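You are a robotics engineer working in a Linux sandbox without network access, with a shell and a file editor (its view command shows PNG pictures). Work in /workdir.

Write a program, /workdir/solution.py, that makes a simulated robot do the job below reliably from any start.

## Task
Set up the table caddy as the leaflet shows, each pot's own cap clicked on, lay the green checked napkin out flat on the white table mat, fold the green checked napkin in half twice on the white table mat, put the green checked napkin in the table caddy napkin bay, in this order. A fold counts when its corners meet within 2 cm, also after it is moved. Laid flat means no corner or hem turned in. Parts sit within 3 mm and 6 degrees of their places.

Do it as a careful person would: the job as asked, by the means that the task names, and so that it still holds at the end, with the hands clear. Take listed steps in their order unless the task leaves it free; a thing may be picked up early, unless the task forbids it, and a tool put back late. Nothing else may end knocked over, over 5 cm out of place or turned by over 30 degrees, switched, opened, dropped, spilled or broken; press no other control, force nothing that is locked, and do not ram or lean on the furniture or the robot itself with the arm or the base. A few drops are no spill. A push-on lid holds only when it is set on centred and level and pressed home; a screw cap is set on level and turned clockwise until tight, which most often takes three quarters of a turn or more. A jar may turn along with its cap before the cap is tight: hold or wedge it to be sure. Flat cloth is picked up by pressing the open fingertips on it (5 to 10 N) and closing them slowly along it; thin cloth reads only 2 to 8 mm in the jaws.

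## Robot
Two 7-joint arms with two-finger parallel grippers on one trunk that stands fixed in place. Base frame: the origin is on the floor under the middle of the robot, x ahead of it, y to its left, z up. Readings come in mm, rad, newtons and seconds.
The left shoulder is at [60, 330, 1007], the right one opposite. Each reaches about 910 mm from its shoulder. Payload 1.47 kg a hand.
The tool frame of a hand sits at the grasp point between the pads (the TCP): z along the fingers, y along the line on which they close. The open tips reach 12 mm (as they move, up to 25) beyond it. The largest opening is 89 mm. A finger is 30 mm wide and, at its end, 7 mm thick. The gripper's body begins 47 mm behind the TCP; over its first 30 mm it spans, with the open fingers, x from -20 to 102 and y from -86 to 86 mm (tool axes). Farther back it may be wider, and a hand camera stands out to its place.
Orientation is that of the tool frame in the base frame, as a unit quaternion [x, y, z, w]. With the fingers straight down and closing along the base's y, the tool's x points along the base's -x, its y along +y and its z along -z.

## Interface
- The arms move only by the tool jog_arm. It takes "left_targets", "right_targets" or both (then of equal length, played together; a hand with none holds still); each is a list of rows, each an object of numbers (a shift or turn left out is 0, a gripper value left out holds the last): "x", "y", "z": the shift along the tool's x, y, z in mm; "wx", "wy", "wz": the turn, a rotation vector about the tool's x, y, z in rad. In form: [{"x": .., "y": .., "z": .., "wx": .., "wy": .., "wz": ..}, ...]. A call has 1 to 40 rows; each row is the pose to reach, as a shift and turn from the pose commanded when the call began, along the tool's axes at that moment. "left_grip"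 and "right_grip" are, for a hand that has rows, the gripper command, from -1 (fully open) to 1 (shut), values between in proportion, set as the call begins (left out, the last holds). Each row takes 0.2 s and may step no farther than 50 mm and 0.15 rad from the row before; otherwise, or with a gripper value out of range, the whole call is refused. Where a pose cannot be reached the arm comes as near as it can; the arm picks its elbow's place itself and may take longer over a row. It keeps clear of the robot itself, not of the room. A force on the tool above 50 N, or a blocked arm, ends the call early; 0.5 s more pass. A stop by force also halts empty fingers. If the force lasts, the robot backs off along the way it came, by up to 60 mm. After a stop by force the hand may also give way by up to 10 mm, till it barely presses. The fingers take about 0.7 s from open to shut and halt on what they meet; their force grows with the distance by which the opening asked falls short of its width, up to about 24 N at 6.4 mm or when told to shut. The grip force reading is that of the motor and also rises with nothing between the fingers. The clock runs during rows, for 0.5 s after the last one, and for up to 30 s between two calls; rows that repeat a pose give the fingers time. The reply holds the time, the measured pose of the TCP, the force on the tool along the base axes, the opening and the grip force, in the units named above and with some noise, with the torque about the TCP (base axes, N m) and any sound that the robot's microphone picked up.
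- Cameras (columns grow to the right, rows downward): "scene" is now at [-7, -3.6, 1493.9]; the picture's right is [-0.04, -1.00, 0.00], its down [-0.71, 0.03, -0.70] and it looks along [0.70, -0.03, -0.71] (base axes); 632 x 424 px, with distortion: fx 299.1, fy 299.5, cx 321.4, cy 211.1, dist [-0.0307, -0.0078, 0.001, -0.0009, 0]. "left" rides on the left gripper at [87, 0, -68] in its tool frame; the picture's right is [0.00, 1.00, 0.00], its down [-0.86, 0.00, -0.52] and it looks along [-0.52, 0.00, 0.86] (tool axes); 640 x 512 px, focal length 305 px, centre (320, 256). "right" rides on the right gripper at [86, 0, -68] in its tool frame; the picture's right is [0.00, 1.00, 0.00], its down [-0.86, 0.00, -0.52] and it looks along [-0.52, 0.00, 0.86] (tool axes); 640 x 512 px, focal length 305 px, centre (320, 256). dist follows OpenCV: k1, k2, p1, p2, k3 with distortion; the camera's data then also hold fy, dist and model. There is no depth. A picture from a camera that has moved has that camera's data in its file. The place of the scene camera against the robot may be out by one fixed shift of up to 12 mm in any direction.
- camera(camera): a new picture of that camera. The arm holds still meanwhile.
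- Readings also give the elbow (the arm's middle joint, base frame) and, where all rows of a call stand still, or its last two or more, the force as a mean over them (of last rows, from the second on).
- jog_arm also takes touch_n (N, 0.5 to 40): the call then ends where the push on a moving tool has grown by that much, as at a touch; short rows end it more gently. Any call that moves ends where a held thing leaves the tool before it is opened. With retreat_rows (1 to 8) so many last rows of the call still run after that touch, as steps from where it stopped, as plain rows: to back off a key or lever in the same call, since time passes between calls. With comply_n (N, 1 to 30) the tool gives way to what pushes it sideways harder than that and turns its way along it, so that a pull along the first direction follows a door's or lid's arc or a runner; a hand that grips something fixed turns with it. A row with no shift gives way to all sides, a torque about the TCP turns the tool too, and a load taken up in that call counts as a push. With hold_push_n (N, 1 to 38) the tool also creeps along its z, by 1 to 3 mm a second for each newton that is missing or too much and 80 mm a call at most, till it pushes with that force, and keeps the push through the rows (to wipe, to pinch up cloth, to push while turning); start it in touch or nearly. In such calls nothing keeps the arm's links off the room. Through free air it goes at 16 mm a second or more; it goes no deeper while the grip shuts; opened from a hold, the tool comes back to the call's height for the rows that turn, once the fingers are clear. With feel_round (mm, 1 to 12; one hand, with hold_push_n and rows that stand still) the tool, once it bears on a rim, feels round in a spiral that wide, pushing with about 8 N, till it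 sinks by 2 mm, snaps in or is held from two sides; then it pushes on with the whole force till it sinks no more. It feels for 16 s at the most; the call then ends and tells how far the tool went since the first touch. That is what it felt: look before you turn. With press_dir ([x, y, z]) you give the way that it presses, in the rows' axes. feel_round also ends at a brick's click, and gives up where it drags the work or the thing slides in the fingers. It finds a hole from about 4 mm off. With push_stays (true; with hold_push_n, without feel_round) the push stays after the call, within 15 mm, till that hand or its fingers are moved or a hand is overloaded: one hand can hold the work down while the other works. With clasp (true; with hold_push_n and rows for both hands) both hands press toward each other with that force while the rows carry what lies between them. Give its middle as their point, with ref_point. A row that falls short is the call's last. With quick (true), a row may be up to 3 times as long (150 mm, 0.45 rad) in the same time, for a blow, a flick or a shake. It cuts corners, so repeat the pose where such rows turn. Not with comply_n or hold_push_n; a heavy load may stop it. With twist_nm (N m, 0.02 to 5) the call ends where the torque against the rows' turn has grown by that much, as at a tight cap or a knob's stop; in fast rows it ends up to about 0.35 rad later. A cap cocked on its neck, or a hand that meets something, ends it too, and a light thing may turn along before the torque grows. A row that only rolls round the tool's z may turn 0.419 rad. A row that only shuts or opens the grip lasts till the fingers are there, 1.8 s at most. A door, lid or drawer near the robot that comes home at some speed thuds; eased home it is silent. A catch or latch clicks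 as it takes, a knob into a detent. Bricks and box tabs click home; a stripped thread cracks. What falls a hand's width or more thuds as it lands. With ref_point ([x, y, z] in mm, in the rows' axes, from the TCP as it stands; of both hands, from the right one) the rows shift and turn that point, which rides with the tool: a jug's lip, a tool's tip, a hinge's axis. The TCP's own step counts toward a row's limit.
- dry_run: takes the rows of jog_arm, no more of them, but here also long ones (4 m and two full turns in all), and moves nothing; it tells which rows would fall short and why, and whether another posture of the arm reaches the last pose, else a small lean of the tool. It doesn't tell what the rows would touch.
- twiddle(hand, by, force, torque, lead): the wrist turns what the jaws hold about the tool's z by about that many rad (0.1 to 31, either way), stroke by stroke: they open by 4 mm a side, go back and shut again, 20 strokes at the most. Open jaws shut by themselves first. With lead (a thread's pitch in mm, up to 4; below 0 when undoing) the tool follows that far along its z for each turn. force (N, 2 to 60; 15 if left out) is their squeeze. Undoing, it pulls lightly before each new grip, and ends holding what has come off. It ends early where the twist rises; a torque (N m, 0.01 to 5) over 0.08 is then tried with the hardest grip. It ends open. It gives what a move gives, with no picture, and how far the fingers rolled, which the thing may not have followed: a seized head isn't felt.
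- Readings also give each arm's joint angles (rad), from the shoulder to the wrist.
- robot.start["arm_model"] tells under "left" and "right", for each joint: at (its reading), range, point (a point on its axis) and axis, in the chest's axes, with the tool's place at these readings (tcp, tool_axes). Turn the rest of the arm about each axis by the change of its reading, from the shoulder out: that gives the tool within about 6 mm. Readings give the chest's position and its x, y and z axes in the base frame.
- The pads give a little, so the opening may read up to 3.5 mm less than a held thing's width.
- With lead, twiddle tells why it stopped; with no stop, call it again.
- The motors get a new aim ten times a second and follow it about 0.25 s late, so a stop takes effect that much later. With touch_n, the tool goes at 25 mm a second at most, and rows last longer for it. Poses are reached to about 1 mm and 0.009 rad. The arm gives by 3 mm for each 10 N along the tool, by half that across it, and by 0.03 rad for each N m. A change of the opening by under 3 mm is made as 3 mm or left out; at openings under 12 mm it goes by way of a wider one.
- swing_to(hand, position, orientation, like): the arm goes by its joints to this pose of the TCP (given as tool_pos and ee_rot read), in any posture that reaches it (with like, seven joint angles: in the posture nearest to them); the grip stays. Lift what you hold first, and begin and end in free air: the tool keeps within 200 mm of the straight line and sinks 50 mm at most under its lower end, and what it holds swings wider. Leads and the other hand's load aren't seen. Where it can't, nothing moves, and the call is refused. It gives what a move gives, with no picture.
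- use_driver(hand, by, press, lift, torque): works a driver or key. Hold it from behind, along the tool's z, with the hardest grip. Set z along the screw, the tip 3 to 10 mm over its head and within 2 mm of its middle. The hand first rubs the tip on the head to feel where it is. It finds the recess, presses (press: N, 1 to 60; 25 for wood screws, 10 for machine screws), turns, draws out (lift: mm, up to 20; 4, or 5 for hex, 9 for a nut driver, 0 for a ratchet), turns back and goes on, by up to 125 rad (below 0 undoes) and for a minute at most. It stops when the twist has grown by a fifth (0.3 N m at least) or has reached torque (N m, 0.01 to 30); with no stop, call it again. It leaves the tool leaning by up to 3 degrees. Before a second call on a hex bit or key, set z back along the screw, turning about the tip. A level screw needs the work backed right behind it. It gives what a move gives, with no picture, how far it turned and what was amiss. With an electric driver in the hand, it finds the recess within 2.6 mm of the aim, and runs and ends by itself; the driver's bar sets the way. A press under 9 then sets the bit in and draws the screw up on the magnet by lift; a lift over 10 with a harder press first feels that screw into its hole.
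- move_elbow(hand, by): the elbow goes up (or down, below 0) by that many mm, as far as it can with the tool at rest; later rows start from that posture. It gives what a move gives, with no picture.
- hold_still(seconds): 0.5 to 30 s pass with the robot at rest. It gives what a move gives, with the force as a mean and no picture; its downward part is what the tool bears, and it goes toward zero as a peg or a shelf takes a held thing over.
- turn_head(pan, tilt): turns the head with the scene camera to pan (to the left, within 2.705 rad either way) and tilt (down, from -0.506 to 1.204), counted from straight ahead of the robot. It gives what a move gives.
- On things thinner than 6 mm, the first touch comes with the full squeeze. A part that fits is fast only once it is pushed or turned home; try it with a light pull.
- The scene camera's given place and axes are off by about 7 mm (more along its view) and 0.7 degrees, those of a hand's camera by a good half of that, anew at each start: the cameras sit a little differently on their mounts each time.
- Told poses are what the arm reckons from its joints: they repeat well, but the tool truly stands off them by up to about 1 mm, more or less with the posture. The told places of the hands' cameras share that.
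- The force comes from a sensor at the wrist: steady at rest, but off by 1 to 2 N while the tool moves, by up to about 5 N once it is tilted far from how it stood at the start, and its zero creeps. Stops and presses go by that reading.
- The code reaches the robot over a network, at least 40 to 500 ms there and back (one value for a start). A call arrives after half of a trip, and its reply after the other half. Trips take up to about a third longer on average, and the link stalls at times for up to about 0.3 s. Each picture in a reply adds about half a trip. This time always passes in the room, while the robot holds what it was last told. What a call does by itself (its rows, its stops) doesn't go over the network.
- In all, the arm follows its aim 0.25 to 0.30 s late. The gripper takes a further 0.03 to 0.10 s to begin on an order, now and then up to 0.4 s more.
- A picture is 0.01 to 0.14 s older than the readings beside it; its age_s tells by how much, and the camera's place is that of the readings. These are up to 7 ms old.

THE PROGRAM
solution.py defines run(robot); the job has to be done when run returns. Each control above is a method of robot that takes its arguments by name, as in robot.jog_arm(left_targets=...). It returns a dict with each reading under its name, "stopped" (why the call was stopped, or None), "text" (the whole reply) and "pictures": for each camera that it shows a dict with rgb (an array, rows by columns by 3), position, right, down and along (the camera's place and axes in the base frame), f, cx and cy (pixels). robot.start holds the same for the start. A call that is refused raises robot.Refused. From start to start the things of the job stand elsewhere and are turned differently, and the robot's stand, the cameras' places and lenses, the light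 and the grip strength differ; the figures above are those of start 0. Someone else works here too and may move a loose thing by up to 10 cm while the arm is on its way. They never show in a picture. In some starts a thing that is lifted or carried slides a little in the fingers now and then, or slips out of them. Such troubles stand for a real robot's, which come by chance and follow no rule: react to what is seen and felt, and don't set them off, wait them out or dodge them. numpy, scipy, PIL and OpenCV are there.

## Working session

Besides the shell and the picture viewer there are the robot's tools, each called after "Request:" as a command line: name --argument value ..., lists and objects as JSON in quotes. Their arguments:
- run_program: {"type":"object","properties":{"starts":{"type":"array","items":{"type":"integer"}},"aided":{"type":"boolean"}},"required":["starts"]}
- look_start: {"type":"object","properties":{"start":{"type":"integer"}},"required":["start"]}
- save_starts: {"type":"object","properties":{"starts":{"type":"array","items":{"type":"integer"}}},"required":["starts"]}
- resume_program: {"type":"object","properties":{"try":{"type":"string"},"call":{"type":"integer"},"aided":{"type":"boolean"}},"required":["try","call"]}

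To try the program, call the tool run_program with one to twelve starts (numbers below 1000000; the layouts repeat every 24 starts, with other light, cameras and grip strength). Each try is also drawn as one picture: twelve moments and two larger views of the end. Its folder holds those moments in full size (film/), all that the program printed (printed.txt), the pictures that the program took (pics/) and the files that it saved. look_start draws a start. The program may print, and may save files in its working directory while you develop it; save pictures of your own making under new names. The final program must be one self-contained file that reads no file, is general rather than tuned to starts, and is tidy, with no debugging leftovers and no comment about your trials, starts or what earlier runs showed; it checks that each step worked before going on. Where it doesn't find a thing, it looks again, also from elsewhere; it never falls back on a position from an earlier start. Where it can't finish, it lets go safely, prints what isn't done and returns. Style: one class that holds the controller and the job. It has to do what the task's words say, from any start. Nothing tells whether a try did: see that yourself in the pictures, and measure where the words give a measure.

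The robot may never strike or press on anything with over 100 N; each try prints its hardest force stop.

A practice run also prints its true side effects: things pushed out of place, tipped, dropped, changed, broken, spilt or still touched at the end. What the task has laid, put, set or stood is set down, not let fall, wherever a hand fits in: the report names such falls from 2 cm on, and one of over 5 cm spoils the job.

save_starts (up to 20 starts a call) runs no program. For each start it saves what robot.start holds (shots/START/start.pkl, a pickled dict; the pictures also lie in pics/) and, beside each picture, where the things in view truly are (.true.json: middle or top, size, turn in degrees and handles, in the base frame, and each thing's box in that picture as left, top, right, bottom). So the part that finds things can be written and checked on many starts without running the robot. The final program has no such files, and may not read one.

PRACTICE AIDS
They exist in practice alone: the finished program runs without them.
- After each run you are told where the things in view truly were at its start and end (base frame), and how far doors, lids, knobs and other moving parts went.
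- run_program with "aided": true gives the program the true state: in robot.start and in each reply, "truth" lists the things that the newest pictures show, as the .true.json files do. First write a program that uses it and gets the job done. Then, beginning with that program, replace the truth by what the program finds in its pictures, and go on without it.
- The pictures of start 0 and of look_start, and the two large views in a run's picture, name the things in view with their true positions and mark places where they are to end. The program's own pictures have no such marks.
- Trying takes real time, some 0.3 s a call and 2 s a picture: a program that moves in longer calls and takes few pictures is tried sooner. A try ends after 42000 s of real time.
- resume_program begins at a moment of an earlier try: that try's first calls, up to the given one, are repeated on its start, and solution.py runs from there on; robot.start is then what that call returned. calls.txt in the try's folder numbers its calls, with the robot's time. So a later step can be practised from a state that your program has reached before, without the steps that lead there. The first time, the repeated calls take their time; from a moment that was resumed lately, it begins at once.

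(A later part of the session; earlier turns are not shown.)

```bash
cd /workdir && cat dev/core.py dev/vis.py dev/which.py
```

```text
import numpy as np, cv2, pickle, time
from scipy.spatial.transform import Rotation as Rot
LOG = open('log.txt', 'w')
def print(*a):
    LOG.write(' '.join(map(str, a)) + '\n'); LOG.flush()
np.set_printoptions(precision=1, suppress=True, linewidth=160, legacy='1.25')
DOWN = Rot.from_matrix([[1, 0, 0], [0, -1, 0], [0, 0, -1]])
SH = {'left': np.array([60, 330, 1007.]), 'right': np.array([60, -330, 1007.])}
TIP = 24.
def unit(v): v = np.asarray(v, float); return v / max(np.linalg.norm(v), 1e-9)
def deg(v): return np.degrees(np.arctan2(v[1], v[0]))
def vec(a): return np.array([np.cos(np.radians(a)), np.sin(np.radians(a))])
def wrap(a): return (a + 180) % 360 - 180
def az(h, p): return deg(np.asarray(p[:2]) - SH[h][:2])
def P(xy, z, yaw, lean=(0, 0)): return np.array([xy[0], xy[1], z, yaw, lean[0], lean[1]], float)
def rot(s): return Rot.from_rotvec(np.radians([s[5], -s[4], 0])) * Rot.from_euler('z', s[3], degrees=True) * DOWN
def wrist(h, s):
    z = rot(s).apply([0, 0, 1]); c = s[:3] - 271 * z - SH[h]
    return c - 76 * unit(c - z * (c @ z))
def wrist_span(h, s): return np.linalg.norm(wrist(h, s))
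def shoulder(h, s):
    w = wrist(h, s); d = np.linalg.norm(w)
    return np.degrees(np.arccos(w[2] / d) - np.arccos(np.clip((297.7 ** 2 + d * d - 351.2 ** 2) / (2 * 297.7 * d), -1, 1))) - 10.2
def within(h, s, span=605):
    """s leant outward or inward as far as the arm needs"""
    r = vec(az(h, s)); c = s[:3] - SH[h]
    top = 74 + np.degrees(np.arctan2(c[2], np.hypot(c[0], c[1])))
    s = s.copy()
    while wrist_span(h, s) > span and s[4:] @ r < top: s[4:] += 0.5 * r
    while shoulder(h, s) < 16 and wrist_span(h, s) < span - 3 and s[4:] @ r > -40: s[4:] -= 0.5 * r
    return s

class Base:
    def __init__(s, robot):
        s.r = robot; s.last = robot.start; s.n = 0; s.dt = 0
    def pose(s, h):
        return np.array(s.last[h + '_tool_pos'], float), Rot.from_quat(s.last[h + '_ee_rot'])
    def at(s, h):
        p, R = s.pose(h); z = R.apply([0, 0, 1])
        lean = unit(z[:2]) * np.degrees(np.arccos(np.clip(-z[2], -1, 1)))
        x = (Rot.from_rotvec(np.radians([lean[1], -lean[0], 0])).inv() * R).apply([1, 0, 0])
        t = p + TIP * z; a = az(h, t)
        return P(t, t[2], a + wrap(deg(x) - a), lean)
    def call(s, name, **k):
        t = time.time()
        r = getattr(s.r, name)(**k)
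        s.last = {**s.last, **r}; s.reply = r; s.dt = time.time() - t
        if 'left_elbow' in r and r['left_elbow'][1] > 385 and s.last['time'] > 6: print('   ! ELBOW', r['left_elbow'], r['left_joint angles'])
        for l in r['text'].split('\n'):
            if 'as much as was asked' in l: continue
            if l != 'taken' and not l.startswith(('time', 'left_', 'right_', 'chest', 'head', 'left joints', 'right joints', 'stops so', 'hardest press', 'the force on the tool changed')): print('   !', l[:200])
        return r
    def show(s, tag, *hs):
        L = s.last
        for h in hs:
            print(f"{tag} t={L['time']} {h[0]} {s.at(h).round(0).astype(int).tolist()} F={L[h+'_force']} w={L[h+'_grip_width']} gf={L[h+'_grip_force']} q={np.round(L[h+'_joint angles'],2).tolist()} el={L[h+'_elbow']}")
    def go(s, paths, grip={}, step=45., turn=0.14, wait=0, span=605, **k):
        hs = list(paths); n = max(len(v) for v in paths.values())
        way = {h: [s.at(h)] + list(paths[h]) + [paths[h][-1]] * (n - len(paths[h])) for h in hs}
        tcp = lambda q: (q[:3] - TIP * rot(q).apply([0, 0, 1]), rot(q))
        rows = []
        for i in range(n):
            ends = {h: (way[h][i] if i == 0 else within(h, way[h][i], span), within(h, way[h][i + 1], span)) for h in hs}
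            m = 1
            while True:
                seg = [{h: tcp(within(h, a + (b - a) * j / m, span + 15) if 0 < j < m else (a, b)[j > 0]) for h, (a, b) in ends.items()} for j in range(m + 1)]
                big = max(max(np.linalg.norm(v[h][0] - u[h][0]) / step, (u[h][1].inv() * v[h][1]).magnitude() / turn) for u, v in zip(seg, seg[1:]) for h in hs)
                if big <= 1 or m > 60: break
                m = max(m + 1, int(m * big))
            rows += seg[1:]
        rows = [{h: s.pose(h) for h in hs}] * wait + rows
        while rows:
            a = {}
            for h in hs:
                p0, R0 = s.pose(h)
                a[h + '_targets'] = [dict(zip(('x', 'y', 'z', 'wx', 'wy', 'wz'), map(float, (*R0.inv().apply(r[h][0] - p0), *(R0.inv() * r[h][1]).as_rotvec())))) for r in rows[:40]]
                if h in grip: a[h + '_grip'] = 1 - 2 * grip[h] / 89
            r = s.call('jog_arm', **a, **k); rows = rows[40:]
            if r['stopped']: break
        return r
    def nudge(s, shifts, n=1, grip={}, **k):
        a = {}
        for h, d in shifts.items():
            v = s.pose(h)[1].inv().apply(d)
            a[h + '_targets'] = [dict(zip('xyz', map(float, v * (i + 1) / n))) for i in range(n)]
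            if h in grip: a[h + '_grip'] = 1 - 2 * grip[h] / 89
        return s.call('jog_arm', **a, **k)
    def swing(s, h, q):
        q = within(h, q); R = rot(q); sg = -1 if h == 'left' else 1
        return s.call('swing_to', hand=h, position=(q[:3] - TIP * R.apply([0, 0, 1])).tolist(), orientation=R.as_quat().tolist(),
                      like=[np.radians(az(h, q)) * sg, 0.4, 0, 1.4, 0, 1.0, np.radians(wrap(q[3] - az(h, q))) * -sg])
    def look(s, cam, name=None):
        r = s.call('camera', camera=cam)
        pic = r['pictures'][cam]
        s.n += 1
        pickle.dump({'pic': pic, 'truth': r.get('truth'), 'read': {k:v for k,v in s.last.items() if k not in ('pictures','truth','text')}}, open(f'p{s.n:02d}_{name or cam}.pkl', 'wb'))
        for t in r.get('truth') or []:
            if t['name'] == 'green checked napkin': print('   napkin', name, t['own_corners'], t['lies_open'], t['top_z'])
        return pic
    def truth(s, name):
        for t in s.last.get('truth') or []:
            if t['name'] == name: return t
    def pinch_pose(s, h, xy, yaw):
        q = P(xy, 741, yaw)
        for t in range(0, 50):
            q[4:] = t * vec(yaw)
            if wrist_span(h, q) < 612: break
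        else: q[4:] = 0
        return q
    def pinch(s, spec, w=50, plain=False, layers=1):
        dip = {h: 15 * np.sin(np.radians(np.hypot(*q[4:]))) for h, q in spec.items()}
        s.go({h: [q + [0, 0, 70, 0, 0, 0], q + [0, 0, dip[h] + 9 + 3 * layers, 0, 0, 0]] for h, q in spec.items()}, {h: w for h in spec}, step=48, span=640)
        for h in spec:
            s.nudge({h: [0, 0, -30]}, touch_n=4); s.show('touch', h)
            if not plain:
                d = s.pose(h)[1].inv().apply([0, 0, -1]).tolist()
                s.nudge({h: [0, 0, 0]}, 3, hold_push_n=7, press_dir=d)
                s.nudge({h: [0, 0, 0]}, 4, {h: 0}, hold_push_n=7, press_dir=d); s.show('shut', h)
        if plain:
            s.nudge({h: [0, 0, -1.5] for h in spec}, 1); s.show('press', *spec)
            s.nudge({h: [0, 0, 1] for h in spec}, 1, {h: w / 2 for h in spec}); s.show('half', *spec)
            s.nudge({h: [0, 0, 0] for h in spec}, 2, {h: 0 for h in spec}); s.show('shut', *spec)
        s.nudge({h: [0, 0, 15] for h in spec}); s.show('held', *spec)
    def stretch(s, most):
        l, r = s.at('left'), s.at('right'); u = unit(l[:3] - r[:3]); d = np.linalg.norm(l[:3] - r[:3])
        e = (most - d) / 2
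        s.nudge({'left': u * e, 'right': -u * e}, max(1, int(e / 5)), touch_n=3); s.show('taut', 'left', 'right')
        return np.linalg.norm(s.at('left')[:3] - s.at('right')[:3])
def ray(p,uv):
    uv=np.asarray(uv,float).reshape(-1,2)
    K=np.array([[p['f'],0,p['cx']],[0,p.get('fy',p['f']),p['cy']],[0,0,1]])
    n=cv2.undistortPoints(uv[:,None],K,np.array(p.get('dist',np.zeros(5)),float))[:,0]
    return n[:,:1]*np.array(p['right'])+n[:,1:]*np.array(p['down'])+np.array(p['along'])
def onz(p,uv,z):
    d=ray(p,uv); o=np.array(p['position']); return o+d*((z-o[2])/d[:,2:])
def proj(p,P):
    P=np.asarray(P,float); sh=P.shape[:-1]
    q=(P.reshape(-1,3)-p['position'])@np.array([p['right'],p['down'],p['along']]).T
    x,y=q[:,0]/q[:,2],q[:,1]/q[:,2]
    k1,k2,p1,p2,k3=p.get('dist',np.zeros(5)); r=x*x+y*y; k=1+r*(k1+r*(k2+r*k3))
    u=x*k+2*p1*x*y+p2*(r+2*x*x); v=y*k+p1*(r+2*y*y)+2*p2*x*y
    return np.stack([p['f']*u+p['cx'],p.get('fy',p['f'])*v+p['cy']],-1).reshape(*sh,2)
def ortho(p,x0,x1,y0,y1,z,s=1.):
    X,Y=np.meshgrid(np.arange(x1,x0,-1/s),np.arange(y1,y0,-1/s),indexing='ij')
    uv=proj(p,np.stack([X,Y,X*0+z],-1)).astype(np.float32)
    return cv2.remap(p['rgb'],uv[...,0],uv[...,1],cv2.INTER_CUBIC)
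X0, X1, Y0, Y1 = 480, 980, -160, 540
def px2xy(uv): uv = np.asarray(uv, float); return np.stack([X1 - uv[..., 1], Y1 - uv[..., 0]], -1)
def cloth_contour(pic):
    o = ortho(pic, X0, X1, Y0, Y1, 743).astype(np.float32)
    g = ((o[..., 1] - o[..., 0]) / (o.sum(2) + 20) > 0.03).astype(np.uint8)
    g = cv2.morphologyEx(g, cv2.MORPH_OPEN, np.ones((3, 3)))
    g = cv2.morphologyEx(g, cv2.MORPH_CLOSE, cv2.getStructuringElement(cv2.MORPH_ELLIPSE, (25, 25)))
    c = max(cv2.findContours(g, cv2.RETR_EXTERNAL, cv2.CHAIN_APPROX_NONE)[0], key=cv2.contourArea)
    return px2xy(c[:, 0])
def walk(c, p, d, sgn):
    i = np.argmin(np.linalg.norm(c - p[:2], axis=1)); j = i
    for _ in range(len(c)):
        j = (j + sgn) % len(c)
        if np.linalg.norm(c[j] - c[i]) >= d: break
    return c[j]
HEADS = {0: [-0.038, 0.794], 1: [-0.119, 0.7], 2: [0.047, 0.632], 3: [0.134, 0.689], 4: [-0.042, 0.796], 5: [-0.075, 0.789], 6: [0.012, 0.801], 7: [-0.023, 0.796], 8: [-0.01, 0.707], 9: [-0.152, 0.684], 10: [0.052, 0.646], 11: [0.002, 0.791], 12: [0.077, 0.686], 13: [0.012, 0.785], 14: [-0.033, 0.791], 15: [0.098, 0.771], 16: [-0.148, 0.74], 17: [-0.065, 0.805], 18: [-0.063, 0.796], 19: [0.002, 0.803], 20: [-0.068, 0.798], 21: [-0.002, 0.791], 22: [0.009, 0.789], 23: [-0.106, 0.819]}
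def which(robot):
    h = robot.start['head pan, tilt']
    return min(HEADS, key=lambda i: abs(HEADS[i][0] - h[0]) + abs(HEADS[i][1] - h[1]))
```

```bash
cd /workdir && cat dev/e8.py; echo ------; cat dev/e9.py
```

```text
def U(q, dz): return q + [0, 0, dz, 0, 0, 0]
def pair(x, z, ym, d, yl, yr, lean=(0, 0)): return P((x, ym + d / 2), z, yl, lean), P((x, ym - d / 2), z, yr, lean)
N = 'green checked napkin'
PARK = P((680, 390), 900, 0)
def survey(b, name, at=(660, 70)):
    b.go({'right': [P(at, 990, 30, 28 * vec(30))]}, {'right': 89}, step=48)
    pic = b.look('right', name)
    return pic, np.array(b.truth(N)['own_corners'])[:, :2]
def order(K):
    o = np.argsort(K[:, 0]); nl, nr = sorted(o[:2], key=lambda i: -K[i, 1]); fl, fr = sorted(o[2:], key=lambda i: -K[i, 1])
    return nl, nr, fl, fr
def slide(b, spec, force):
    ends = [within(h, P(e, 741, 0), 612) for h, (a, e) in spec.items()]
    ln = max((q[4:] for q in ends), key=np.linalg.norm); yaw = deg(ln) if np.linalg.norm(ln) > 1 else 0
    dip = 15 * np.sin(np.radians(np.linalg.norm(ln)))
    b.go({h: [P(a, 830, yaw, ln), P(a, 741 + dip + 10, yaw, ln)] for h, (a, e) in spec.items()}, {h: 0 for h in spec}, step=48, span=640)
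    for h in spec: b.nudge({h: [0, 0, -30]}, touch_n=3)
    n = int(max(np.linalg.norm(e - a) for a, e in spec.values()) / 12) + 1
    kw = dict(hold_push_n=force, press_dir=b.pose(h)[1].inv().apply([0, 0, -1]).tolist())
    b.nudge({h: [0, 0, 0] for h in spec}, 2, **kw)
    b.nudge({h: [*(e - a), 0] for h, (a, e) in spec.items()}, n, **kw); b.show('slid', *spec)
    b.nudge({h: [0, 0, 90] for h in spec}, 2)
def ridge(b, spec, w, force, layers=1):
    dip = {h: 15 * np.sin(np.radians(np.hypot(*q[4:]))) for h, q in spec.items()}
    b.go({h: [U(q, 80), U(q, dip[h] + 6 + 4 * layers)] for h, q in spec.items()}, {h: w for h in spec}, step=48, span=640)
    for h in spec:
        b.nudge({h: [0, 0, -40]}, touch_n=4)
        d = b.pose(h)[1].inv().apply([0, 0, -1]).tolist()
        b.nudge({h: [0, 0, 0]}, 3, hold_push_n=force, press_dir=d); b.show('press', h)
        b.nudge({h: [0, 0, 0]}, 1, {h: 0}, hold_push_n=force, press_dir=d); b.show('shut', h)
    b.nudge({h: [0, 0, 25] for h in spec}, 2); b.show('held', *spec)
def run(robot):
    b = Base(robot); k = which(robot) % 12
    def both(W, **kw): return b.go({'left': [w[0] for w in W], 'right': [w[1] for w in W]}, **kw)
    b.swing('left', P((760, 320), 870, 0))
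    b.swing('right', P((600, -330), 930, 0))
    A = np.array([834, 322.]); hem = vec(172); inw = vec(262)
    ridge(b, {'left': b.pinch_pose('left', A + 17 * hem + 10 * inw, -8)}, 44, 7)
    q = b.at('left')
    b.go({'left': [P((780, 290), 900, q[3]), P((660, -70), 1180, 65), P((660, -40), 1140, 65), P((660, 100), 1080, 65), P((660, 375), 770, 60)]}); b.show('kite', 'left')
    b.go({'right': [P((660, 60), 960, 35, 28 * vec(35))]}, step=48)
    c = cloth_contour(b.look('right', 'kite'))
    C = np.array(b.truth(N)['own_corners'][1])
    sgn = max((1, -1), key=lambda s: walk(c, C, 70, s)[0])
    t = unit(walk(c, C, 90, sgn) - walk(c, C, 20, sgn)); n = np.array([-t[1], t[0]]); n *= np.sign(n @ (c.mean(0) - C[:2]))
    ln = 90
    while ln < 200 and abs((walk(c, C, ln + 10, sgn) - walk(c, C, 50, sgn)) @ n) < 12: ln += 10
    s = max(80, ln - 35)
    p = walk(c, C, s, sgn) + 15 * n
    ridge(b, {'right': b.pinch_pose('right', p, deg(t))}, 50, 7)
    l, r = b.at('left'), b.at('right')
    both([(U(l, 120) - [10, 0, 0, 0, 0, 0], U(r, 120) - [20, 0, 0, 0, 0, 0]), pair(610, 1050, 140, 290, 30, 10)])
    d = b.stretch(420) - 8; print('L', d)
    both([pair(480, 1010, 140, d, 30, 10), pair(480, 950, 140, d, 30, 10), pair(600, 890, 140, d, 30, 10), pair(790, 790, 150, d, 30, 10), pair(850, 760, 150, d, 30, 10)], step=38); b.show('mid', 'left')
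    r = b.at('right')
    b.go({'right': [r + [-25, -10, 60, 0, 0, 0], P((680, 60), 980, 35, 28 * vec(35))]}, {'right': 60}, wait=1, step=48)
    c = cloth_contour(b.look('right', 'mid'))
    K = np.array(b.truth(N)['own_corners'])
    D = min(K[[0, 2]], key=lambda q: q[0])[:2]
    e = sorted([unit(walk(c, D, 110, s) - walk(c, D, 20, s)) for s in (1, -1)], key=lambda v: -v[1])
    hem = e[0]; inw = np.array([hem[1], -hem[0]])
    ridge(b, {'right': b.pinch_pose('right', D + 20 * hem + 30 * inw, deg(hem))}, 44, 7)
    l, r = b.at('left'), b.at('right')
    both([(U(l, 150) - [60, 20, 0, 0, 0, 0], U(r, 150) + [20, -60, 0, 0, 0, 0]), pair(700, 1085, 100, 260, 90, 90)])
    d = b.stretch(350) - 5; print('L', d)
    pr = lambda x, z, lean=(0, 0): pair(x, z, 100, d, 90, 90, lean)
    xr = 520
    both([pr(860, 1085), pr(858, 1050), pr(810, 990), pr(620, 790), pr(xr, 756)], step=35); b.show('laid', 'left', 'right')
    both([pr(xr - 35, 775), pr(xr - 35, 850), pr(xr + 80, 900)], grip={'left': 36, 'right': 36}, wait=1, step=30); b.show('off', 'left')
    b.go({'left': [PARK]}, step=48)
    pic, K = survey(b, 'laid')
    nl, nr, fl, fr = order(K)
    u = unit(K[fl] - K[fr]); v = np.array([u[1], -u[0]])
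    slide(b, {'left': (K[fl] - 25 * u - 25 * v, np.array([888 - 25, 100 + 168 - 25.])), 'right': (K[fr] + 25 * u - 25 * v, np.array([888 - 25, 100 - 168 + 25.]))}, 6)
    b.go({'left': [PARK]}, step=48)
    pic, K = survey(b, 'flat')
    # fold 1
    nl, nr, fl, fr = order(K)
    ml, mr = (K[nl] + K[fl]) / 2, (K[nr] + K[fr]) / 2; u = unit(ml - mr)
    ridge(b, {'left': b.pinch_pose('left', ml - 20 * u, deg(u)), 'right': b.pinch_pose('right', mr + 20 * u, deg(u))}, 44, 7)
    l, r = b.at('left'), b.at('right'); d = np.linalg.norm(l[:2] - r[:2])
    pr = lambda x, z, lean=(0, 0): pair(x, z, 100, d, 90, 90, lean)
    ln = (30, 0)
    both([(U(l, 150), U(r, 150)), pr(800, 915), pr(790, 880), pr(680, 790, ln), pr(590, 750, ln)], step=28, span=625); b.show('laid1', 'left', 'right')
    both([pr(555, 775, ln), pr(550, 830, ln), pr(620, 900)], grip={'left': 30, 'right': 30}, wait=1, step=25)
    b.go({'left': [PARK]}, step=48)
    pic, K = survey(b, 'fold1', (620, 50))
    # fold 2
    l, r = (K[nl] + K[fl]) / 2, (K[nr] + K[fr]) / 2; u = unit(l - r); v = np.array([u[1], -u[0]]); m = (l + r) / 2
    w, f = ((36, 10), (28, 10), (36, 14), (44, 10), (28, 14), (22, 10), (36, 10), (44, 10), (36, 14), (50, 14), (28, 10), (40, 12))[k]
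    if k < 6:
        ridge(b, {'right': b.pinch_pose('right', m - 84 * v, deg(v))}, w, f, 2)
        r = b.at('right'); x = r[0]; fw = r[4]
        b.go({'right': [U(r, 165)]}, step=25, span=635)
        b.look('scene', 'hang2')
        ln = (fw, 30); x = 650
        b.go({'right': [P((x, 150), 925, 0, (fw, 12)), P((x, 135), 880, 0, (fw, 12)), P((x, 40), 790, 0, ln), P((x, -30), 755, 0, ln)]}, step=25, span=635); b.show('laid2', 'right')
        b.go({'right': [P((x, -55), 785, 0, ln), P((x, -60), 880, 0, ln)]}, {'right': 36}, wait=1, step=25)
        side = 'right'
    else:
        b.go({'right': [P((560, -60), 900, 0, (25, 0))]}, step=48)
        ridge(b, {'left': b.pinch_pose('left', m - 20 * v, deg(v)), 'right': P(m - 147 * v, 741, deg(v), 28 * v)}, w, f, 2)
        l, r = b.at('left'), b.at('right'); d = np.linalg.norm(l[:2] - r[:2]); dz = r[2] - l[2]
        both([(U(l, 160), U(r, 160))], step=25, span=635)
        b.look('scene', 'hang2')
        def duo(x, y, z, a, ln=(0, 0)): return P(np.array([x, y]) + d / 2 * vec(a), z, a, ln), P(np.array([x, y]) - d / 2 * vec(a), z + dz, a, 28 * vec(a) + ln)
        if k < 9:
            ln = (0, 15)
            both([duo(650, 120, 925, 0), duo(650, 110, 880, 0), duo(650, 30, 790, 0, ln), duo(650, -30, 752, 0, ln)], step=25, span=635); b.show('laid2', 'left', 'right')
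            both([duo(650, -55, 785, 0, ln), duo(650, -55, 880, 0, ln)], grip={'left': 30, 'right': 30}, wait=1, step=25, span=635)
            side = 'right'
        else:
            ln = (25, 0)
            both([duo(690, 80, 930, 45), duo(760, 70, 930, 90), duo(790, 60, 915, 90), duo(780, 60, 880, 90), duo(680, 60, 790, 90, ln), duo(600, 60, 752, 90, ln)], step=25, span=635); b.show('laid2', 'left', 'right')
            both([duo(565, 60, 780, 90, ln), duo(580, 60, 880, 90)], grip={'left': 30, 'right': 30}, wait=1, step=25, span=635)
            side = 'near'
        l = b.at('left')
        b.go({'left': [l + [20, 60, 30, 0, 0, 0], PARK]}, step=48)
    pic, K = survey(b, 'fold2', (600, 0))
    bay = b.truth('table caddy napkin bay') or [t for t in robot.start['truth'] if 'bay' in t['name']][0]
    print(bay)
    c = cloth_contour(pic).astype(np.float32)
    box = cv2.boxPoints(cv2.minAreaRect(c)); mids = (box + np.roll(box, 1, 0)) / 2
    e = mids[np.argmin(mids[:, 1] if side == 'right' else mids[:, 0])]; inw = unit(box.mean(0) - e)
    print('box', box.round().tolist(), 'edge', e, deg(inw))
    off, w = ((6, 40), (14, 44), (33, 36))[k % 3]
    ridge(b, {'right': b.pinch_pose('right', e + off * inw, wrap(deg(inw) - 90 if side == 'right' else deg(inw) + 90))}, w, 11, 5)
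    r = b.at('right')
    b.go({'right': [r + [50 * inw[0], 50 * inw[1], 60, 0, 0, 0], r + [110 * inw[0], 110 * inw[1], 200, 0, 0, 0]]}, step=25, span=635)
    b.look('scene', 'hang3')
    a = bay['yaw'] + 90; o = np.array(bay['top'][:2]); s = vec(a + 90)
    b.go({'right': [P(o + 140 * s, 960, a), P(o + 110 * s, 930, a), P(o + 20 * s, 830, a, 20 * s), P(o - 60 * s, 762, a, 28 * s)]}, step=25, span=635); b.show('laid3', 'right')
    b.look('scene', 'laid3')
    b.go({'right': [P(o - 80 * s, 800, a, 28 * s), P(o - 80 * s, 880, a, 28 * s)]}, {'right': 30}, wait=1, step=25, span=635)
    b.go({'right': [P(o - [60, 0], 980, 0, (28, 0))]}, {'right': 89}, step=48)
    b.look('right', 'end')
------
def U(q, dz): return q + [0, 0, dz, 0, 0, 0]
def pair(x, z, ym, d, yl, yr, lean=(0, 0)): return P((x, ym + d / 2), z, yl, lean), P((x, ym - d / 2), z, yr, lean)
N = 'green checked napkin'
PARK = P((680, 390), 900, 0)
def survey(b, name, at=(660, 70)):
    b.go({'right': [P(at, 990, 30, 28 * vec(30))]}, {'right': 89}, step=48)
    pic = b.look('right', name)
    return pic, np.array(b.truth(N)['own_corners'])[:, :2]
def order(K):
    o = np.argsort(K[:, 0]); nl, nr = sorted(o[:2], key=lambda i: -K[i, 1]); fl, fr = sorted(o[2:], key=lambda i: -K[i, 1])
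    return nl, nr, fl, fr
def slide(b, spec, force):
    ends = [within(h, P(e, 741, 0), 612) for h, (a, e) in spec.items()]
    ln = max((q[4:] for q in ends), key=np.linalg.norm); yaw = deg(ln) if np.linalg.norm(ln) > 1 else 0
    dip = 15 * np.sin(np.radians(np.linalg.norm(ln)))
    b.go({h: [P(a, 830, yaw, ln), P(a, 741 + dip + 10, yaw, ln)] for h, (a, e) in spec.items()}, {h: 0 for h in spec}, step=48, span=640)
    for h in spec: b.nudge({h: [0, 0, -30]}, touch_n=3)
    n = int(max(np.linalg.norm(e - a) for a, e in spec.values()) / 12) + 1
    kw = dict(hold_push_n=force, press_dir=b.pose(h)[1].inv().apply([0, 0, -1]).tolist())
    b.nudge({h: [0, 0, 0] for h in spec}, 2, **kw)
    b.nudge({h: [*(e - a), 0] for h, (a, e) in spec.items()}, n, **kw); b.show('slid', *spec)
    b.nudge({h: [0, 0, 90] for h in spec}, 2)

def ridge(b, spec, w, force, layers=1, steps=1, serial=False):
    dip = {h: 15 * np.sin(np.radians(np.hypot(*q[4:]))) for h, q in spec.items()}
    b.go({h: [U(q, 80), U(q, dip[h] + 6 + 4 * layers)] for h, q in spec.items()}, {h: w for h in spec}, step=48, span=640)
    for h in spec: b.nudge({h: [0, 0, -40]}, touch_n=4)
    for hs in ([[h] for h in spec][::-1] if serial else [list(spec)]):
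        z = {h: [0, 0, 0] for h in hs}
        b.nudge(z, 3, hold_push_n=force); b.show('press', *hs)
        for i in range(steps): b.nudge(z, 1, {h: w * (steps - 1 - i) / steps for h in hs}, hold_push_n=force); b.show('shut', *hs)
    b.nudge({h: [0, 0, 25] for h in spec}, 2); b.show('held', *spec)
def edge_of(pic, toward):
    c = cloth_contour(pic).astype(np.float32)
    box = cv2.boxPoints(cv2.minAreaRect(c)); mids = (box + np.roll(box, 1, 0)) / 2
    e = mids[np.argmax(mids @ toward)]; print('box', box.round().tolist())
    return e, unit(box.mean(0) - e)
def fold2(b, K, w, f, steps, serial, lean):
    def both(W, **kw): return b.go({'left': [w[0] for w in W], 'right': [w[1] for w in W]}, **kw)
    o = np.argsort(K[:, 1]); r, l = K[o[:2]].mean(0), K[o[2:]].mean(0)
    u = unit(l - r); v = np.array([u[1], -u[0]]); m = (l + r) / 2
    b.go({'right': [P((560, -60), 900, 0, (25, 0))]}, step=48)
    ridge(b, {'left': b.pinch_pose('left', m - 22 * v, deg(v)), 'right': P(m - 132 * v, 741, deg(v), 28 * v)}, w, f, 2, steps, serial)
    l, r = b.at('left'), b.at('right'); d = np.linalg.norm(l[:2] - r[:2]); dz = 4
    def duo(x, y, z, a, ln=(0, 0)): return P(np.array([x, y]) + d / 2 * vec(a), z, a, ln), P(np.array([x, y]) - d / 2 * vec(a), z + dz, a, 28 * vec(a) + ln)
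    both([duo(*((l + r)[:2] / 2), 915, 0), duo(700, 80, 920, 45), duo(770, 70, 920, 90), duo(800, 60, 905, 90)], step=28, span=635)
    b.look('scene', 'hang2')
    ln = (lean, 0)
    both([duo(790, 60, 870, 90), duo(700, 60, 790, 90, ln), duo(620, 60, 751, 90, ln)], step=25, span=635); b.show('laid2', 'left', 'right')
    b.look('scene', 'laid2')
    both([duo(565, 60, 753, 90, ln), duo(560, 60, 800, 90, ln), duo(600, 60, 880, 90)], grip={'left': 16, 'right': 16}, wait=1, step=20, span=635)
    l = b.at('left')
    b.go({'left': [l + [20, 60, 30, 0, 0, 0], PARK]}, step=48)
def take(b, pic, inner, outer, f):
    e, inw = edge_of(pic, [-1, 0])
    ridge(b, {'right': b.pinch_pose('right', e + (inner - outer) / 2 * inw, deg(inw) + 90)}, inner + outer, f, 5)
    r = b.at('right')
    b.go({'right': [r + [50 * inw[0], 50 * inw[1], 70, 0, 0, 0], r + [120 * inw[0], 120 * inw[1], 175, 0, 0, 0]]}, step=25, span=635)
    b.show('hang3', 'right'); b.look('scene', 'hang3')
def run(robot):
    b = Base(robot); b.call('hold_still', seconds=0.5); k = which(robot)
    b.look('right', 'fold1'); K = np.array(b.truth(N)['own_corners'])[:, :2]
    w, f, steps, serial, lean, inner, outer = {7: (64, 10, 1, False, 30, 36, 8), 11: (64, 12, 3, False, 42, 30, 14), 2: (76, 12, 1, False, 30, 42, 12), 9: (64, 12, 1, True, 42, 36, 20)}[k]
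    fold2(b, K, w, f, steps, serial, lean)
    pic, K = survey(b, 'fold2', (600, 30))
    take(b, pic, inner, outer, 11)
    ln = (lean, 0)
    b.go({'right': [P((790, 50), 910, 90), P((780, 50), 875, 90), P((700, 50), 795, 90, ln), P((620, 50), 753, 90, ln)]}, step=25, span=635)
    b.go({'right': [P((565, 50), 753, 90, ln), P((560, 50), 800, 90, ln), P((600, 50), 880, 90)]}, {'right': 16}, wait=1, step=20, span=635)
    pic, K = survey(b, 'again', (600, 30))
```

View /workdir/start0/pics/000_scene.png

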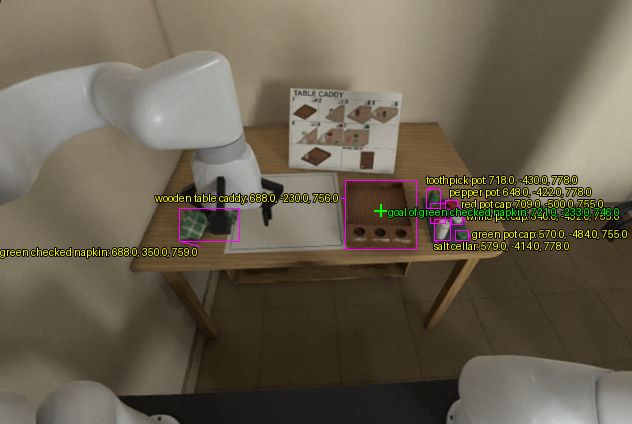

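```bash
cd /workdir && cat tools/geo.py tools/multi.py tools/mock.py tools/corners.py tools/logs.sh; ls runs/012_start7 runs/012_start7/film shots/0 shots/0/pics; cat shots/0/pics/000_scene.true.json | head -150
```

```text
import numpy as np, cv2, pickle, json
from scipy.spatial.transform import Rotation as Rot
def ray(p,uv):
    uv=np.asarray(uv,float).reshape(-1,2)
    K=np.array([[p['f'],0,p['cx']],[0,p.get('fy',p['f']),p['cy']],[0,0,1]])
    n=cv2.undistortPoints(uv[:,None],K,np.array(p.get('dist',np.zeros(5)),float))[:,0]
    return n[:,:1]*np.array(p['right'])+n[:,1:]*np.array(p['down'])+np.array(p['along'])
def onz(p,uv,z):
    d=ray(p,uv); o=np.array(p['position']); return o+d*((z-o[2])/d[:,2:])
def proj(p,P):
    P=np.asarray(P,float); sh=P.shape[:-1]
    q=(P.reshape(-1,3)-p['position'])@np.array([p['right'],p['down'],p['along']]).T
    x,y=q[:,0]/q[:,2],q[:,1]/q[:,2]
    k1,k2,p1,p2,k3=p.get('dist',np.zeros(5)); r=x*x+y*y; k=1+r*(k1+r*(k2+r*k3))
    u=x*k+2*p1*x*y+p2*(r+2*x*x); v=y*k+p1*(r+2*y*y)+2*p2*x*y
    return np.stack([p['f']*u+p['cx'],p.get('fy',p['f'])*v+p['cy']],-1).reshape(*sh,2)
def ortho(p,x0,x1,y0,y1,z,s=1.):
    X,Y=np.meshgrid(np.arange(x1,x0,-1/s),np.arange(y1,y0,-1/s),indexing='ij')
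    uv=proj(p,np.stack([X,Y,X*0+z],-1)).astype(np.float32)
    return cv2.remap(p['rgb'],uv[...,0],uv[...,1],cv2.INTER_CUBIC)
def load(n): return pickle.load(open(n,'rb'))
def loadpic(n):
    p=json.load(open(n[:-4]+'.json')); p={k:(np.array(v) if isinstance(v,list) else v) for k,v in p.items()}
    p['rgb']=cv2.imread(n)[:,:,::-1].copy(); return p
MODEL=load('/workdir/shots/0/start.pkl')['arm_model']
def fk(h,q,model=MODEL):
    m=model[h]; R=np.eye(3); t=np.zeros(3); pts=[]; ax=[]
    for i in range(7):
        a=np.array(m['axis'][i]); a=a/np.linalg.norm(a); p=np.array(m['point'][i])
        pts.append(R@p+t); ax.append(R@a)
        Ri=Rot.from_rotvec(a*(q[i]-m['at'][i])).as_matrix()
        t=R@(p-Ri@p)+t; R=R@Ri
    o=np.array([0,0,1007.])
    return R@m['tcp']+t+o, R@np.array(m['tool_axes']).T, np.array(pts)+o, np.array(ax)
import sys,glob,pickle,cv2,numpy as np,re
sys.path.insert(0,'/workdir/tools')
from geo import *
# multi.py run cols scale mode idx...   (mode: raw | ortho) rows=idx, cols=starts
run=sys.argv[1]; cols=int(sys.argv[2]); sc=float(sys.argv[3]); mode=sys.argv[4]
a=run.split('_')
ds=sorted(glob.glob(f'/workdir/runs/{int(a[0]):03d}_*'),key=lambda d:int(re.findall(r'\d+',d)[-1]))
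if len(a)>1: ds=[d for d in ds if d.split('start')[-1] in a[1:]]
ims=[]
for key in sys.argv[5:]:
  for d in ds:
    fs=sorted(glob.glob(d+'/p[0-9]*.pkl'),key=lambda f:int(re.findall(r'/p(\d+)',f)[-1]))
    if key.lstrip('-').isdigit(): sel=[fs[int(key)-(int(key)>0)]] if abs(int(key))<=len(fs) else []
    elif key.endswith('$'): sel=[f for f in fs if key[:-1] in f.split('/')[-1]][-1:]
    else: sel=[f for f in fs if key in f.split('/')[-1]]
    for f in sel:
        D=pickle.load(open(f,'rb'))
        if mode!='raw':
            box=(490,950,-130,450) if mode=='ortho' else tuple(map(int,mode.split(',')))
            c=ortho(D['pic'],*box,743,sc)[:,:,::-1].copy()
            for t in D.get('truth') or []:
                for i,q in enumerate(t.get('own_corners',[])):
                    uv=(int((box[3]-q[1])*sc),int((box[1]-q[0])*sc)); cv2.circle(c,uv,3,(0,0,255),-1); cv2.putText(c,str(i),uv,0,0.5,(0,0,255),1)
        else:
            im=D['pic']['rgb'][:,:,::-1]
            c=np.zeros((512,640,3),np.uint8); c[:im.shape[0],:im.shape[1]]=im
            c=cv2.resize(c,None,fx=sc,fy=sc,interpolation=cv2.INTER_CUBIC if sc>1 else cv2.INTER_AREA)
        cv2.putText(c,d.split('start')[-1]+' '+f.split('/')[-1][:-4],(4,16),0,0.55,(0,255,255),1); ims.append(c)
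while len(ims)%cols: ims.append(ims[0]*0)
cv2.imwrite('/workdir/view/a.png',np.vstack([np.hstack(ims[i:i+cols]) for i in range(0,len(ims),cols)]))
"""Kinematic stand-in: checks row limits and replays saved pictures. usage: mock.py START pkl..."""
import sys, os, pickle, numpy as np, runpy, tempfile
from scipy.spatial.transform import Rotation as Rot
class Refused(Exception): pass
class Mock:
    Refused = Refused
    def __init__(s, start, pics):
        s.start = pickle.load(open(f'/workdir/shots/{start}/start.pkl', 'rb')); s.pics = pics; s.n = 0
        s.start.setdefault('truth', [])
        s.st = {k: v for k, v in s.start.items() if k not in ('pictures', 'truth', 'arm_model')}; s.st['text'] = 'taken'; s.st['stopped'] = None
    def out(s): s.n += 1; return dict(s.st)
    def jog_arm(s, **k):
        for h in ('left', 'right'):
            rows = k.get(h + '_targets')
            if not rows: continue
            assert 1 <= len(rows) <= 40
            p0 = np.array(s.st[h + '_tool_pos']); R0 = Rot.from_quat(s.st[h + '_ee_rot']); p, R = np.zeros(3), Rot.identity()
            for r in rows:
                q = np.array([r.get(a, 0) for a in 'xyz']); Q = Rot.from_rotvec([r.get(a, 0) for a in ('wx', 'wy', 'wz')])
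                if np.linalg.norm(q - p) > 50 or (R.inv() * Q).magnitude() > 0.15: raise Refused(f'row too long {np.linalg.norm(q-p)} {(R.inv()*Q).magnitude()}')
                p, R = q, Q
            if k.get('touch_n'): p = p * 0.3
            s.st[h + '_tool_pos'] = (p0 + R0.apply(p)).tolist(); s.st[h + '_ee_rot'] = (R0 * R).as_quat().tolist()
            if h + '_grip' in k: assert -1 <= k[h + '_grip'] <= 1; s.st[h + '_grip_width'] = max(2., (1 - k[h + '_grip']) * 44.5)
        s.st['time'] = round(s.st['time'] + 0.5 + 0.2 * len(rows or k.get('left_targets')), 1)
        return s.out()
    def swing_to(s, hand, position, orientation, like=None):
        s.st[hand + '_tool_pos'] = list(position); s.st[hand + '_ee_rot'] = list(orientation); s.st['time'] += 2; return s.out()
    def camera(s, camera):
        D = pickle.load(open(s.pics.pop(0) if len(s.pics) > 1 else s.pics[0], 'rb'))
        return {'text': 'taken', 'stopped': None, 'pictures': {camera: D['pic']}, 'truth': D.get('truth')}
    def hold_still(s, seconds): return s.out()
    def turn_head(s, pan, tilt): return s.out()
    def move_elbow(s, hand, by): return s.out()
if __name__ == '__main__':
    pics = [os.path.abspath(p) for p in sys.argv[2:]]; os.chdir(tempfile.mkdtemp())
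    m = Mock(int(sys.argv[1]), pics); runpy.run_path('/workdir/solution.py')['run'](m); print('ok', m.n, 'calls', m.st['time'], 's', os.getcwd())
import sys,glob,re,ast,numpy as np
# corners.py RUN names... : per start, lies_open and corner spread for the named looks
run=int(sys.argv[1])
for d in sorted(glob.glob(f'/workdir/runs/{run:03d}_*'),key=lambda d:int(re.findall(r'\d+',d)[-1])):
    out=[]
    for l in open(d+'/log.txt'):
        m=re.match(r'\s+napkin (\S+) (\[\[.*\]\]) (\S+) (\S+)',l)
        if m and m[1] in sys.argv[2:]:
            K=np.array(ast.literal_eval(m[2])); D=np.linalg.norm(K[:,None]-K[None],axis=2)
            pr=min(max(D[0,1],D[2,3]),max(D[0,3],D[1,2]))
            out.append(f"{m[1]} {m[3]} top{float(m[4])-740:.0f} pairs{pr:.0f} all{D.max():.0f}")
    print(d.split('start')[-1],' | '.join(out))
# logs.sh RUN pattern
for d in $(ls -dv /workdir/runs/$(printf %03d $1)_*); do echo "== ${d##*start}"; grep -E "$2" $d/log.txt | sed -E 's/ q=.*//; s/ \([0-9]+s\)//; s/\.0([],])/\1/g' | cut -c1-${3:-170}; done
runs/012_start7:
calls.txt
film
film.png
log.txt
p01_kite.pkl
p02_mid.pkl
p03_laid.pkl
p04_flat.pkl
p05_fold1.pkl
p06_hang2.pkl
p07_fold2.pkl
p08_hang3.pkl
p09_laid3.pkl
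p10_end.pkl
pics
printed.txt
solution.py

runs/012_start7/film:
00_0s.png
01_22s.png
02_36s.png
03_56s.png
04_71s.png
05_89s.png
06_100s.png
07_119s.png
08_133s.png
09_155s.png
10_175s.png
11_191s.png

shots/0:
pics
start.pkl

shots/0/pics:
000_left.json
000_left.png
000_left.true.json
000_right.json
000_right.png
000_right.true.json
000_scene.json
000_scene.png
000_scene.true.json
{"time_s": 0.0, "things": [{"name": "wooden table caddy", "centre": [688.0, -230.0, 756.0], "size": [216.0, 284.0, 32.0], "yaw": -96.0, "tilt": 0, "foot_top_z": [740.0, 772.0], "box": [345, 180, 416, 249]}, {"name": "salt cellar", "centre": [579.0, -414.0, 778.0], "size": [36.0, 36.0, 60.0], "yaw": 173.0, "tilt": 0, "foot_top_z": [748.0, 808.0], "box": [434, 219, 450, 240]}, {"name": "pepper pot", "centre": [648.0, -422.0, 778.0], "size": [36.0, 36.0, 60.0], "yaw": 173.0, "tilt": 0, "foot_top_z": [748.0, 808.0], "box": [430, 203, 445, 223]}, {"name": "toothpick pot", "centre": [718.0, -430.0, 778.0], "size": [36.0, 36.0, 60.0], "yaw": 173.0, "tilt": 0, "foot_top_z": [748.0, 808.0], "box": [426, 189, 440, 208]}, {"name": "white pot cap", "centre": [640.0, -492.0, 755.0], "size": [36.0, 36.0, 14.0], "yaw": 173.0, "tilt": 0, "foot_top_z": [748.0, 762.0], "box": [451, 214, 462, 224]}, {"name": "red pot cap", "centre": [709.0, -500.0, 755.0], "size": [36.0, 36.0, 14.0], "yaw": 173.0, "tilt": 0, "foot_top_z": [748.0, 762.0], "box": [445, 200, 457, 209]}, {"name": "green pot cap", "centre": [570.0, -484.0, 755.0], "size": [36.0, 36.0, 14.0], "yaw": 173.0, "tilt": 0, "foot_top_z": [748.0, 762.0], "box": [455, 230, 468, 240]}, {"name": "green checked napkin", "centre": [688.0, 350.0, 759.0], "corners": [[773.0, 246.0, 756.0], [836.0, 318.0, 755.0], [687.0, 427.0, 741.0], [598.0, 368.0, 755.0]], "top_z":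 806.0, "own_corners": [[692.0, 364.0, 741.0], [604.0, 409.0, 741.0], [657.0, 300.0, 741.0], [834.0, 322.0, 741.0]], "lies_open": 0.25, "box": [179, 208, 239, 241]}, {"name": "white table mat", "top": [735.0, 79.0, 740.0], "size": [380.0, 380.0], "yaw": -90.0}, {"name": "table caddy napkin bay", "top": [721.0, -233.0, 746.0], "size": [200.0, 202.0], "yaw": -96.0}]}
```

```bash
cd /workdir && ls runs/002_start1 runs/002_start1/pics runs/004_start0 runs/004_start0/pics runs/005_start0 view pics; cat dev/e1.py | head -60
```

```text
pics:

runs/002_start1:
pics

runs/002_start1/pics:
000_left.json
000_left.png
000_right.json
000_right.png
000_scene.json
000_scene.png

runs/004_start0:
calls.txt
film
film.png
p01_right.pkl
p02_left.pkl
p03_scene.pkl
p04_right.pkl
p05_right.pkl
p06_right.pkl
p07_right.pkl
p08_right.pkl
p09_right.pkl
p10_left.pkl
pics
printed.txt
solution.py

runs/004_start0/pics:
000_left.json
000_left.png
000_right.json
000_right.png
000_scene.json
000_scene.png
004_right.json
004_right.png
005_left.json
005_left.png
006_scene.json
006_scene.png
008_right.json
008_right.png
010_right.json
010_right.png
013_right.json
013_right.png
015_right.json
015_right.png
018_right.json
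018_right.png
020_right.json
020_right.png
022_left.json
022_left.png

runs/005_start0:
calls.txt
film
film.png
p01_left.pkl
p02_left.pkl
p03_left.pkl
p04_scene.pkl
p05_scene.pkl
p06_right.pkl
p07_left.pkl
pics
printed.txt
solution.py

view:
a.png
b.png
starts0.png
starts1.png
starts2.png
starts3.png
def run(robot):
    b = Base(robot)
    print(robot.start.get('truth'))
    t=time.time()
    r=b.move('right', (560, -230, 1000), ori(0, 0)); print(r['text'], list(r.keys()), list(r['pictures'].keys()), time.time()-t)
    r=b.move('left', (560, 380, 1000), ori(0, 0)); print(r['text'])
    t=time.time()
    b.look('right'); print(b.reply['text'], time.time()-t)
    b.look('left')
    b.look('scene')
    r=b.move('right', (760, -100, 960), ori(0, 35)); print(r['text'])
    b.look('right')
    r=b.move('right', (820, -60, 940), ori(0, 35)); print(r['text'])
    b.look('right')
    r=b.move('right', (820, -200, 940), ori(0, 35)); print(r['text'])
    b.look('right')
    r=b.move('right', (620, -230, 900), ori(0, -20)); print(r['text'])
    b.look('right')
    r=b.move('right', (680, -450, 900), ori(0, -20)); print(r['text'])
    b.look('right')
    r=b.move('right', (560, -450, 860), ori(0, 10)); print(r['text'])
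    b.look('right')
    r=b.move('left', (740, 350, 920), ori(0, -25)); print(r['text'])
    b.look('left')
```

```bash
cd /workdir && python3 -c "
import cv2,numpy as np
d='runs/004_start0/pics/'
ims=[cv2.imread(d+f'{n}_right.png') for n in ('004','010','015','018','020','013')]
cv2.imwrite('view/a.png',np.vstack([np.hstack(ims[:3]),np.hstack(ims[3:])]))
"
```

```text
(no output)
```

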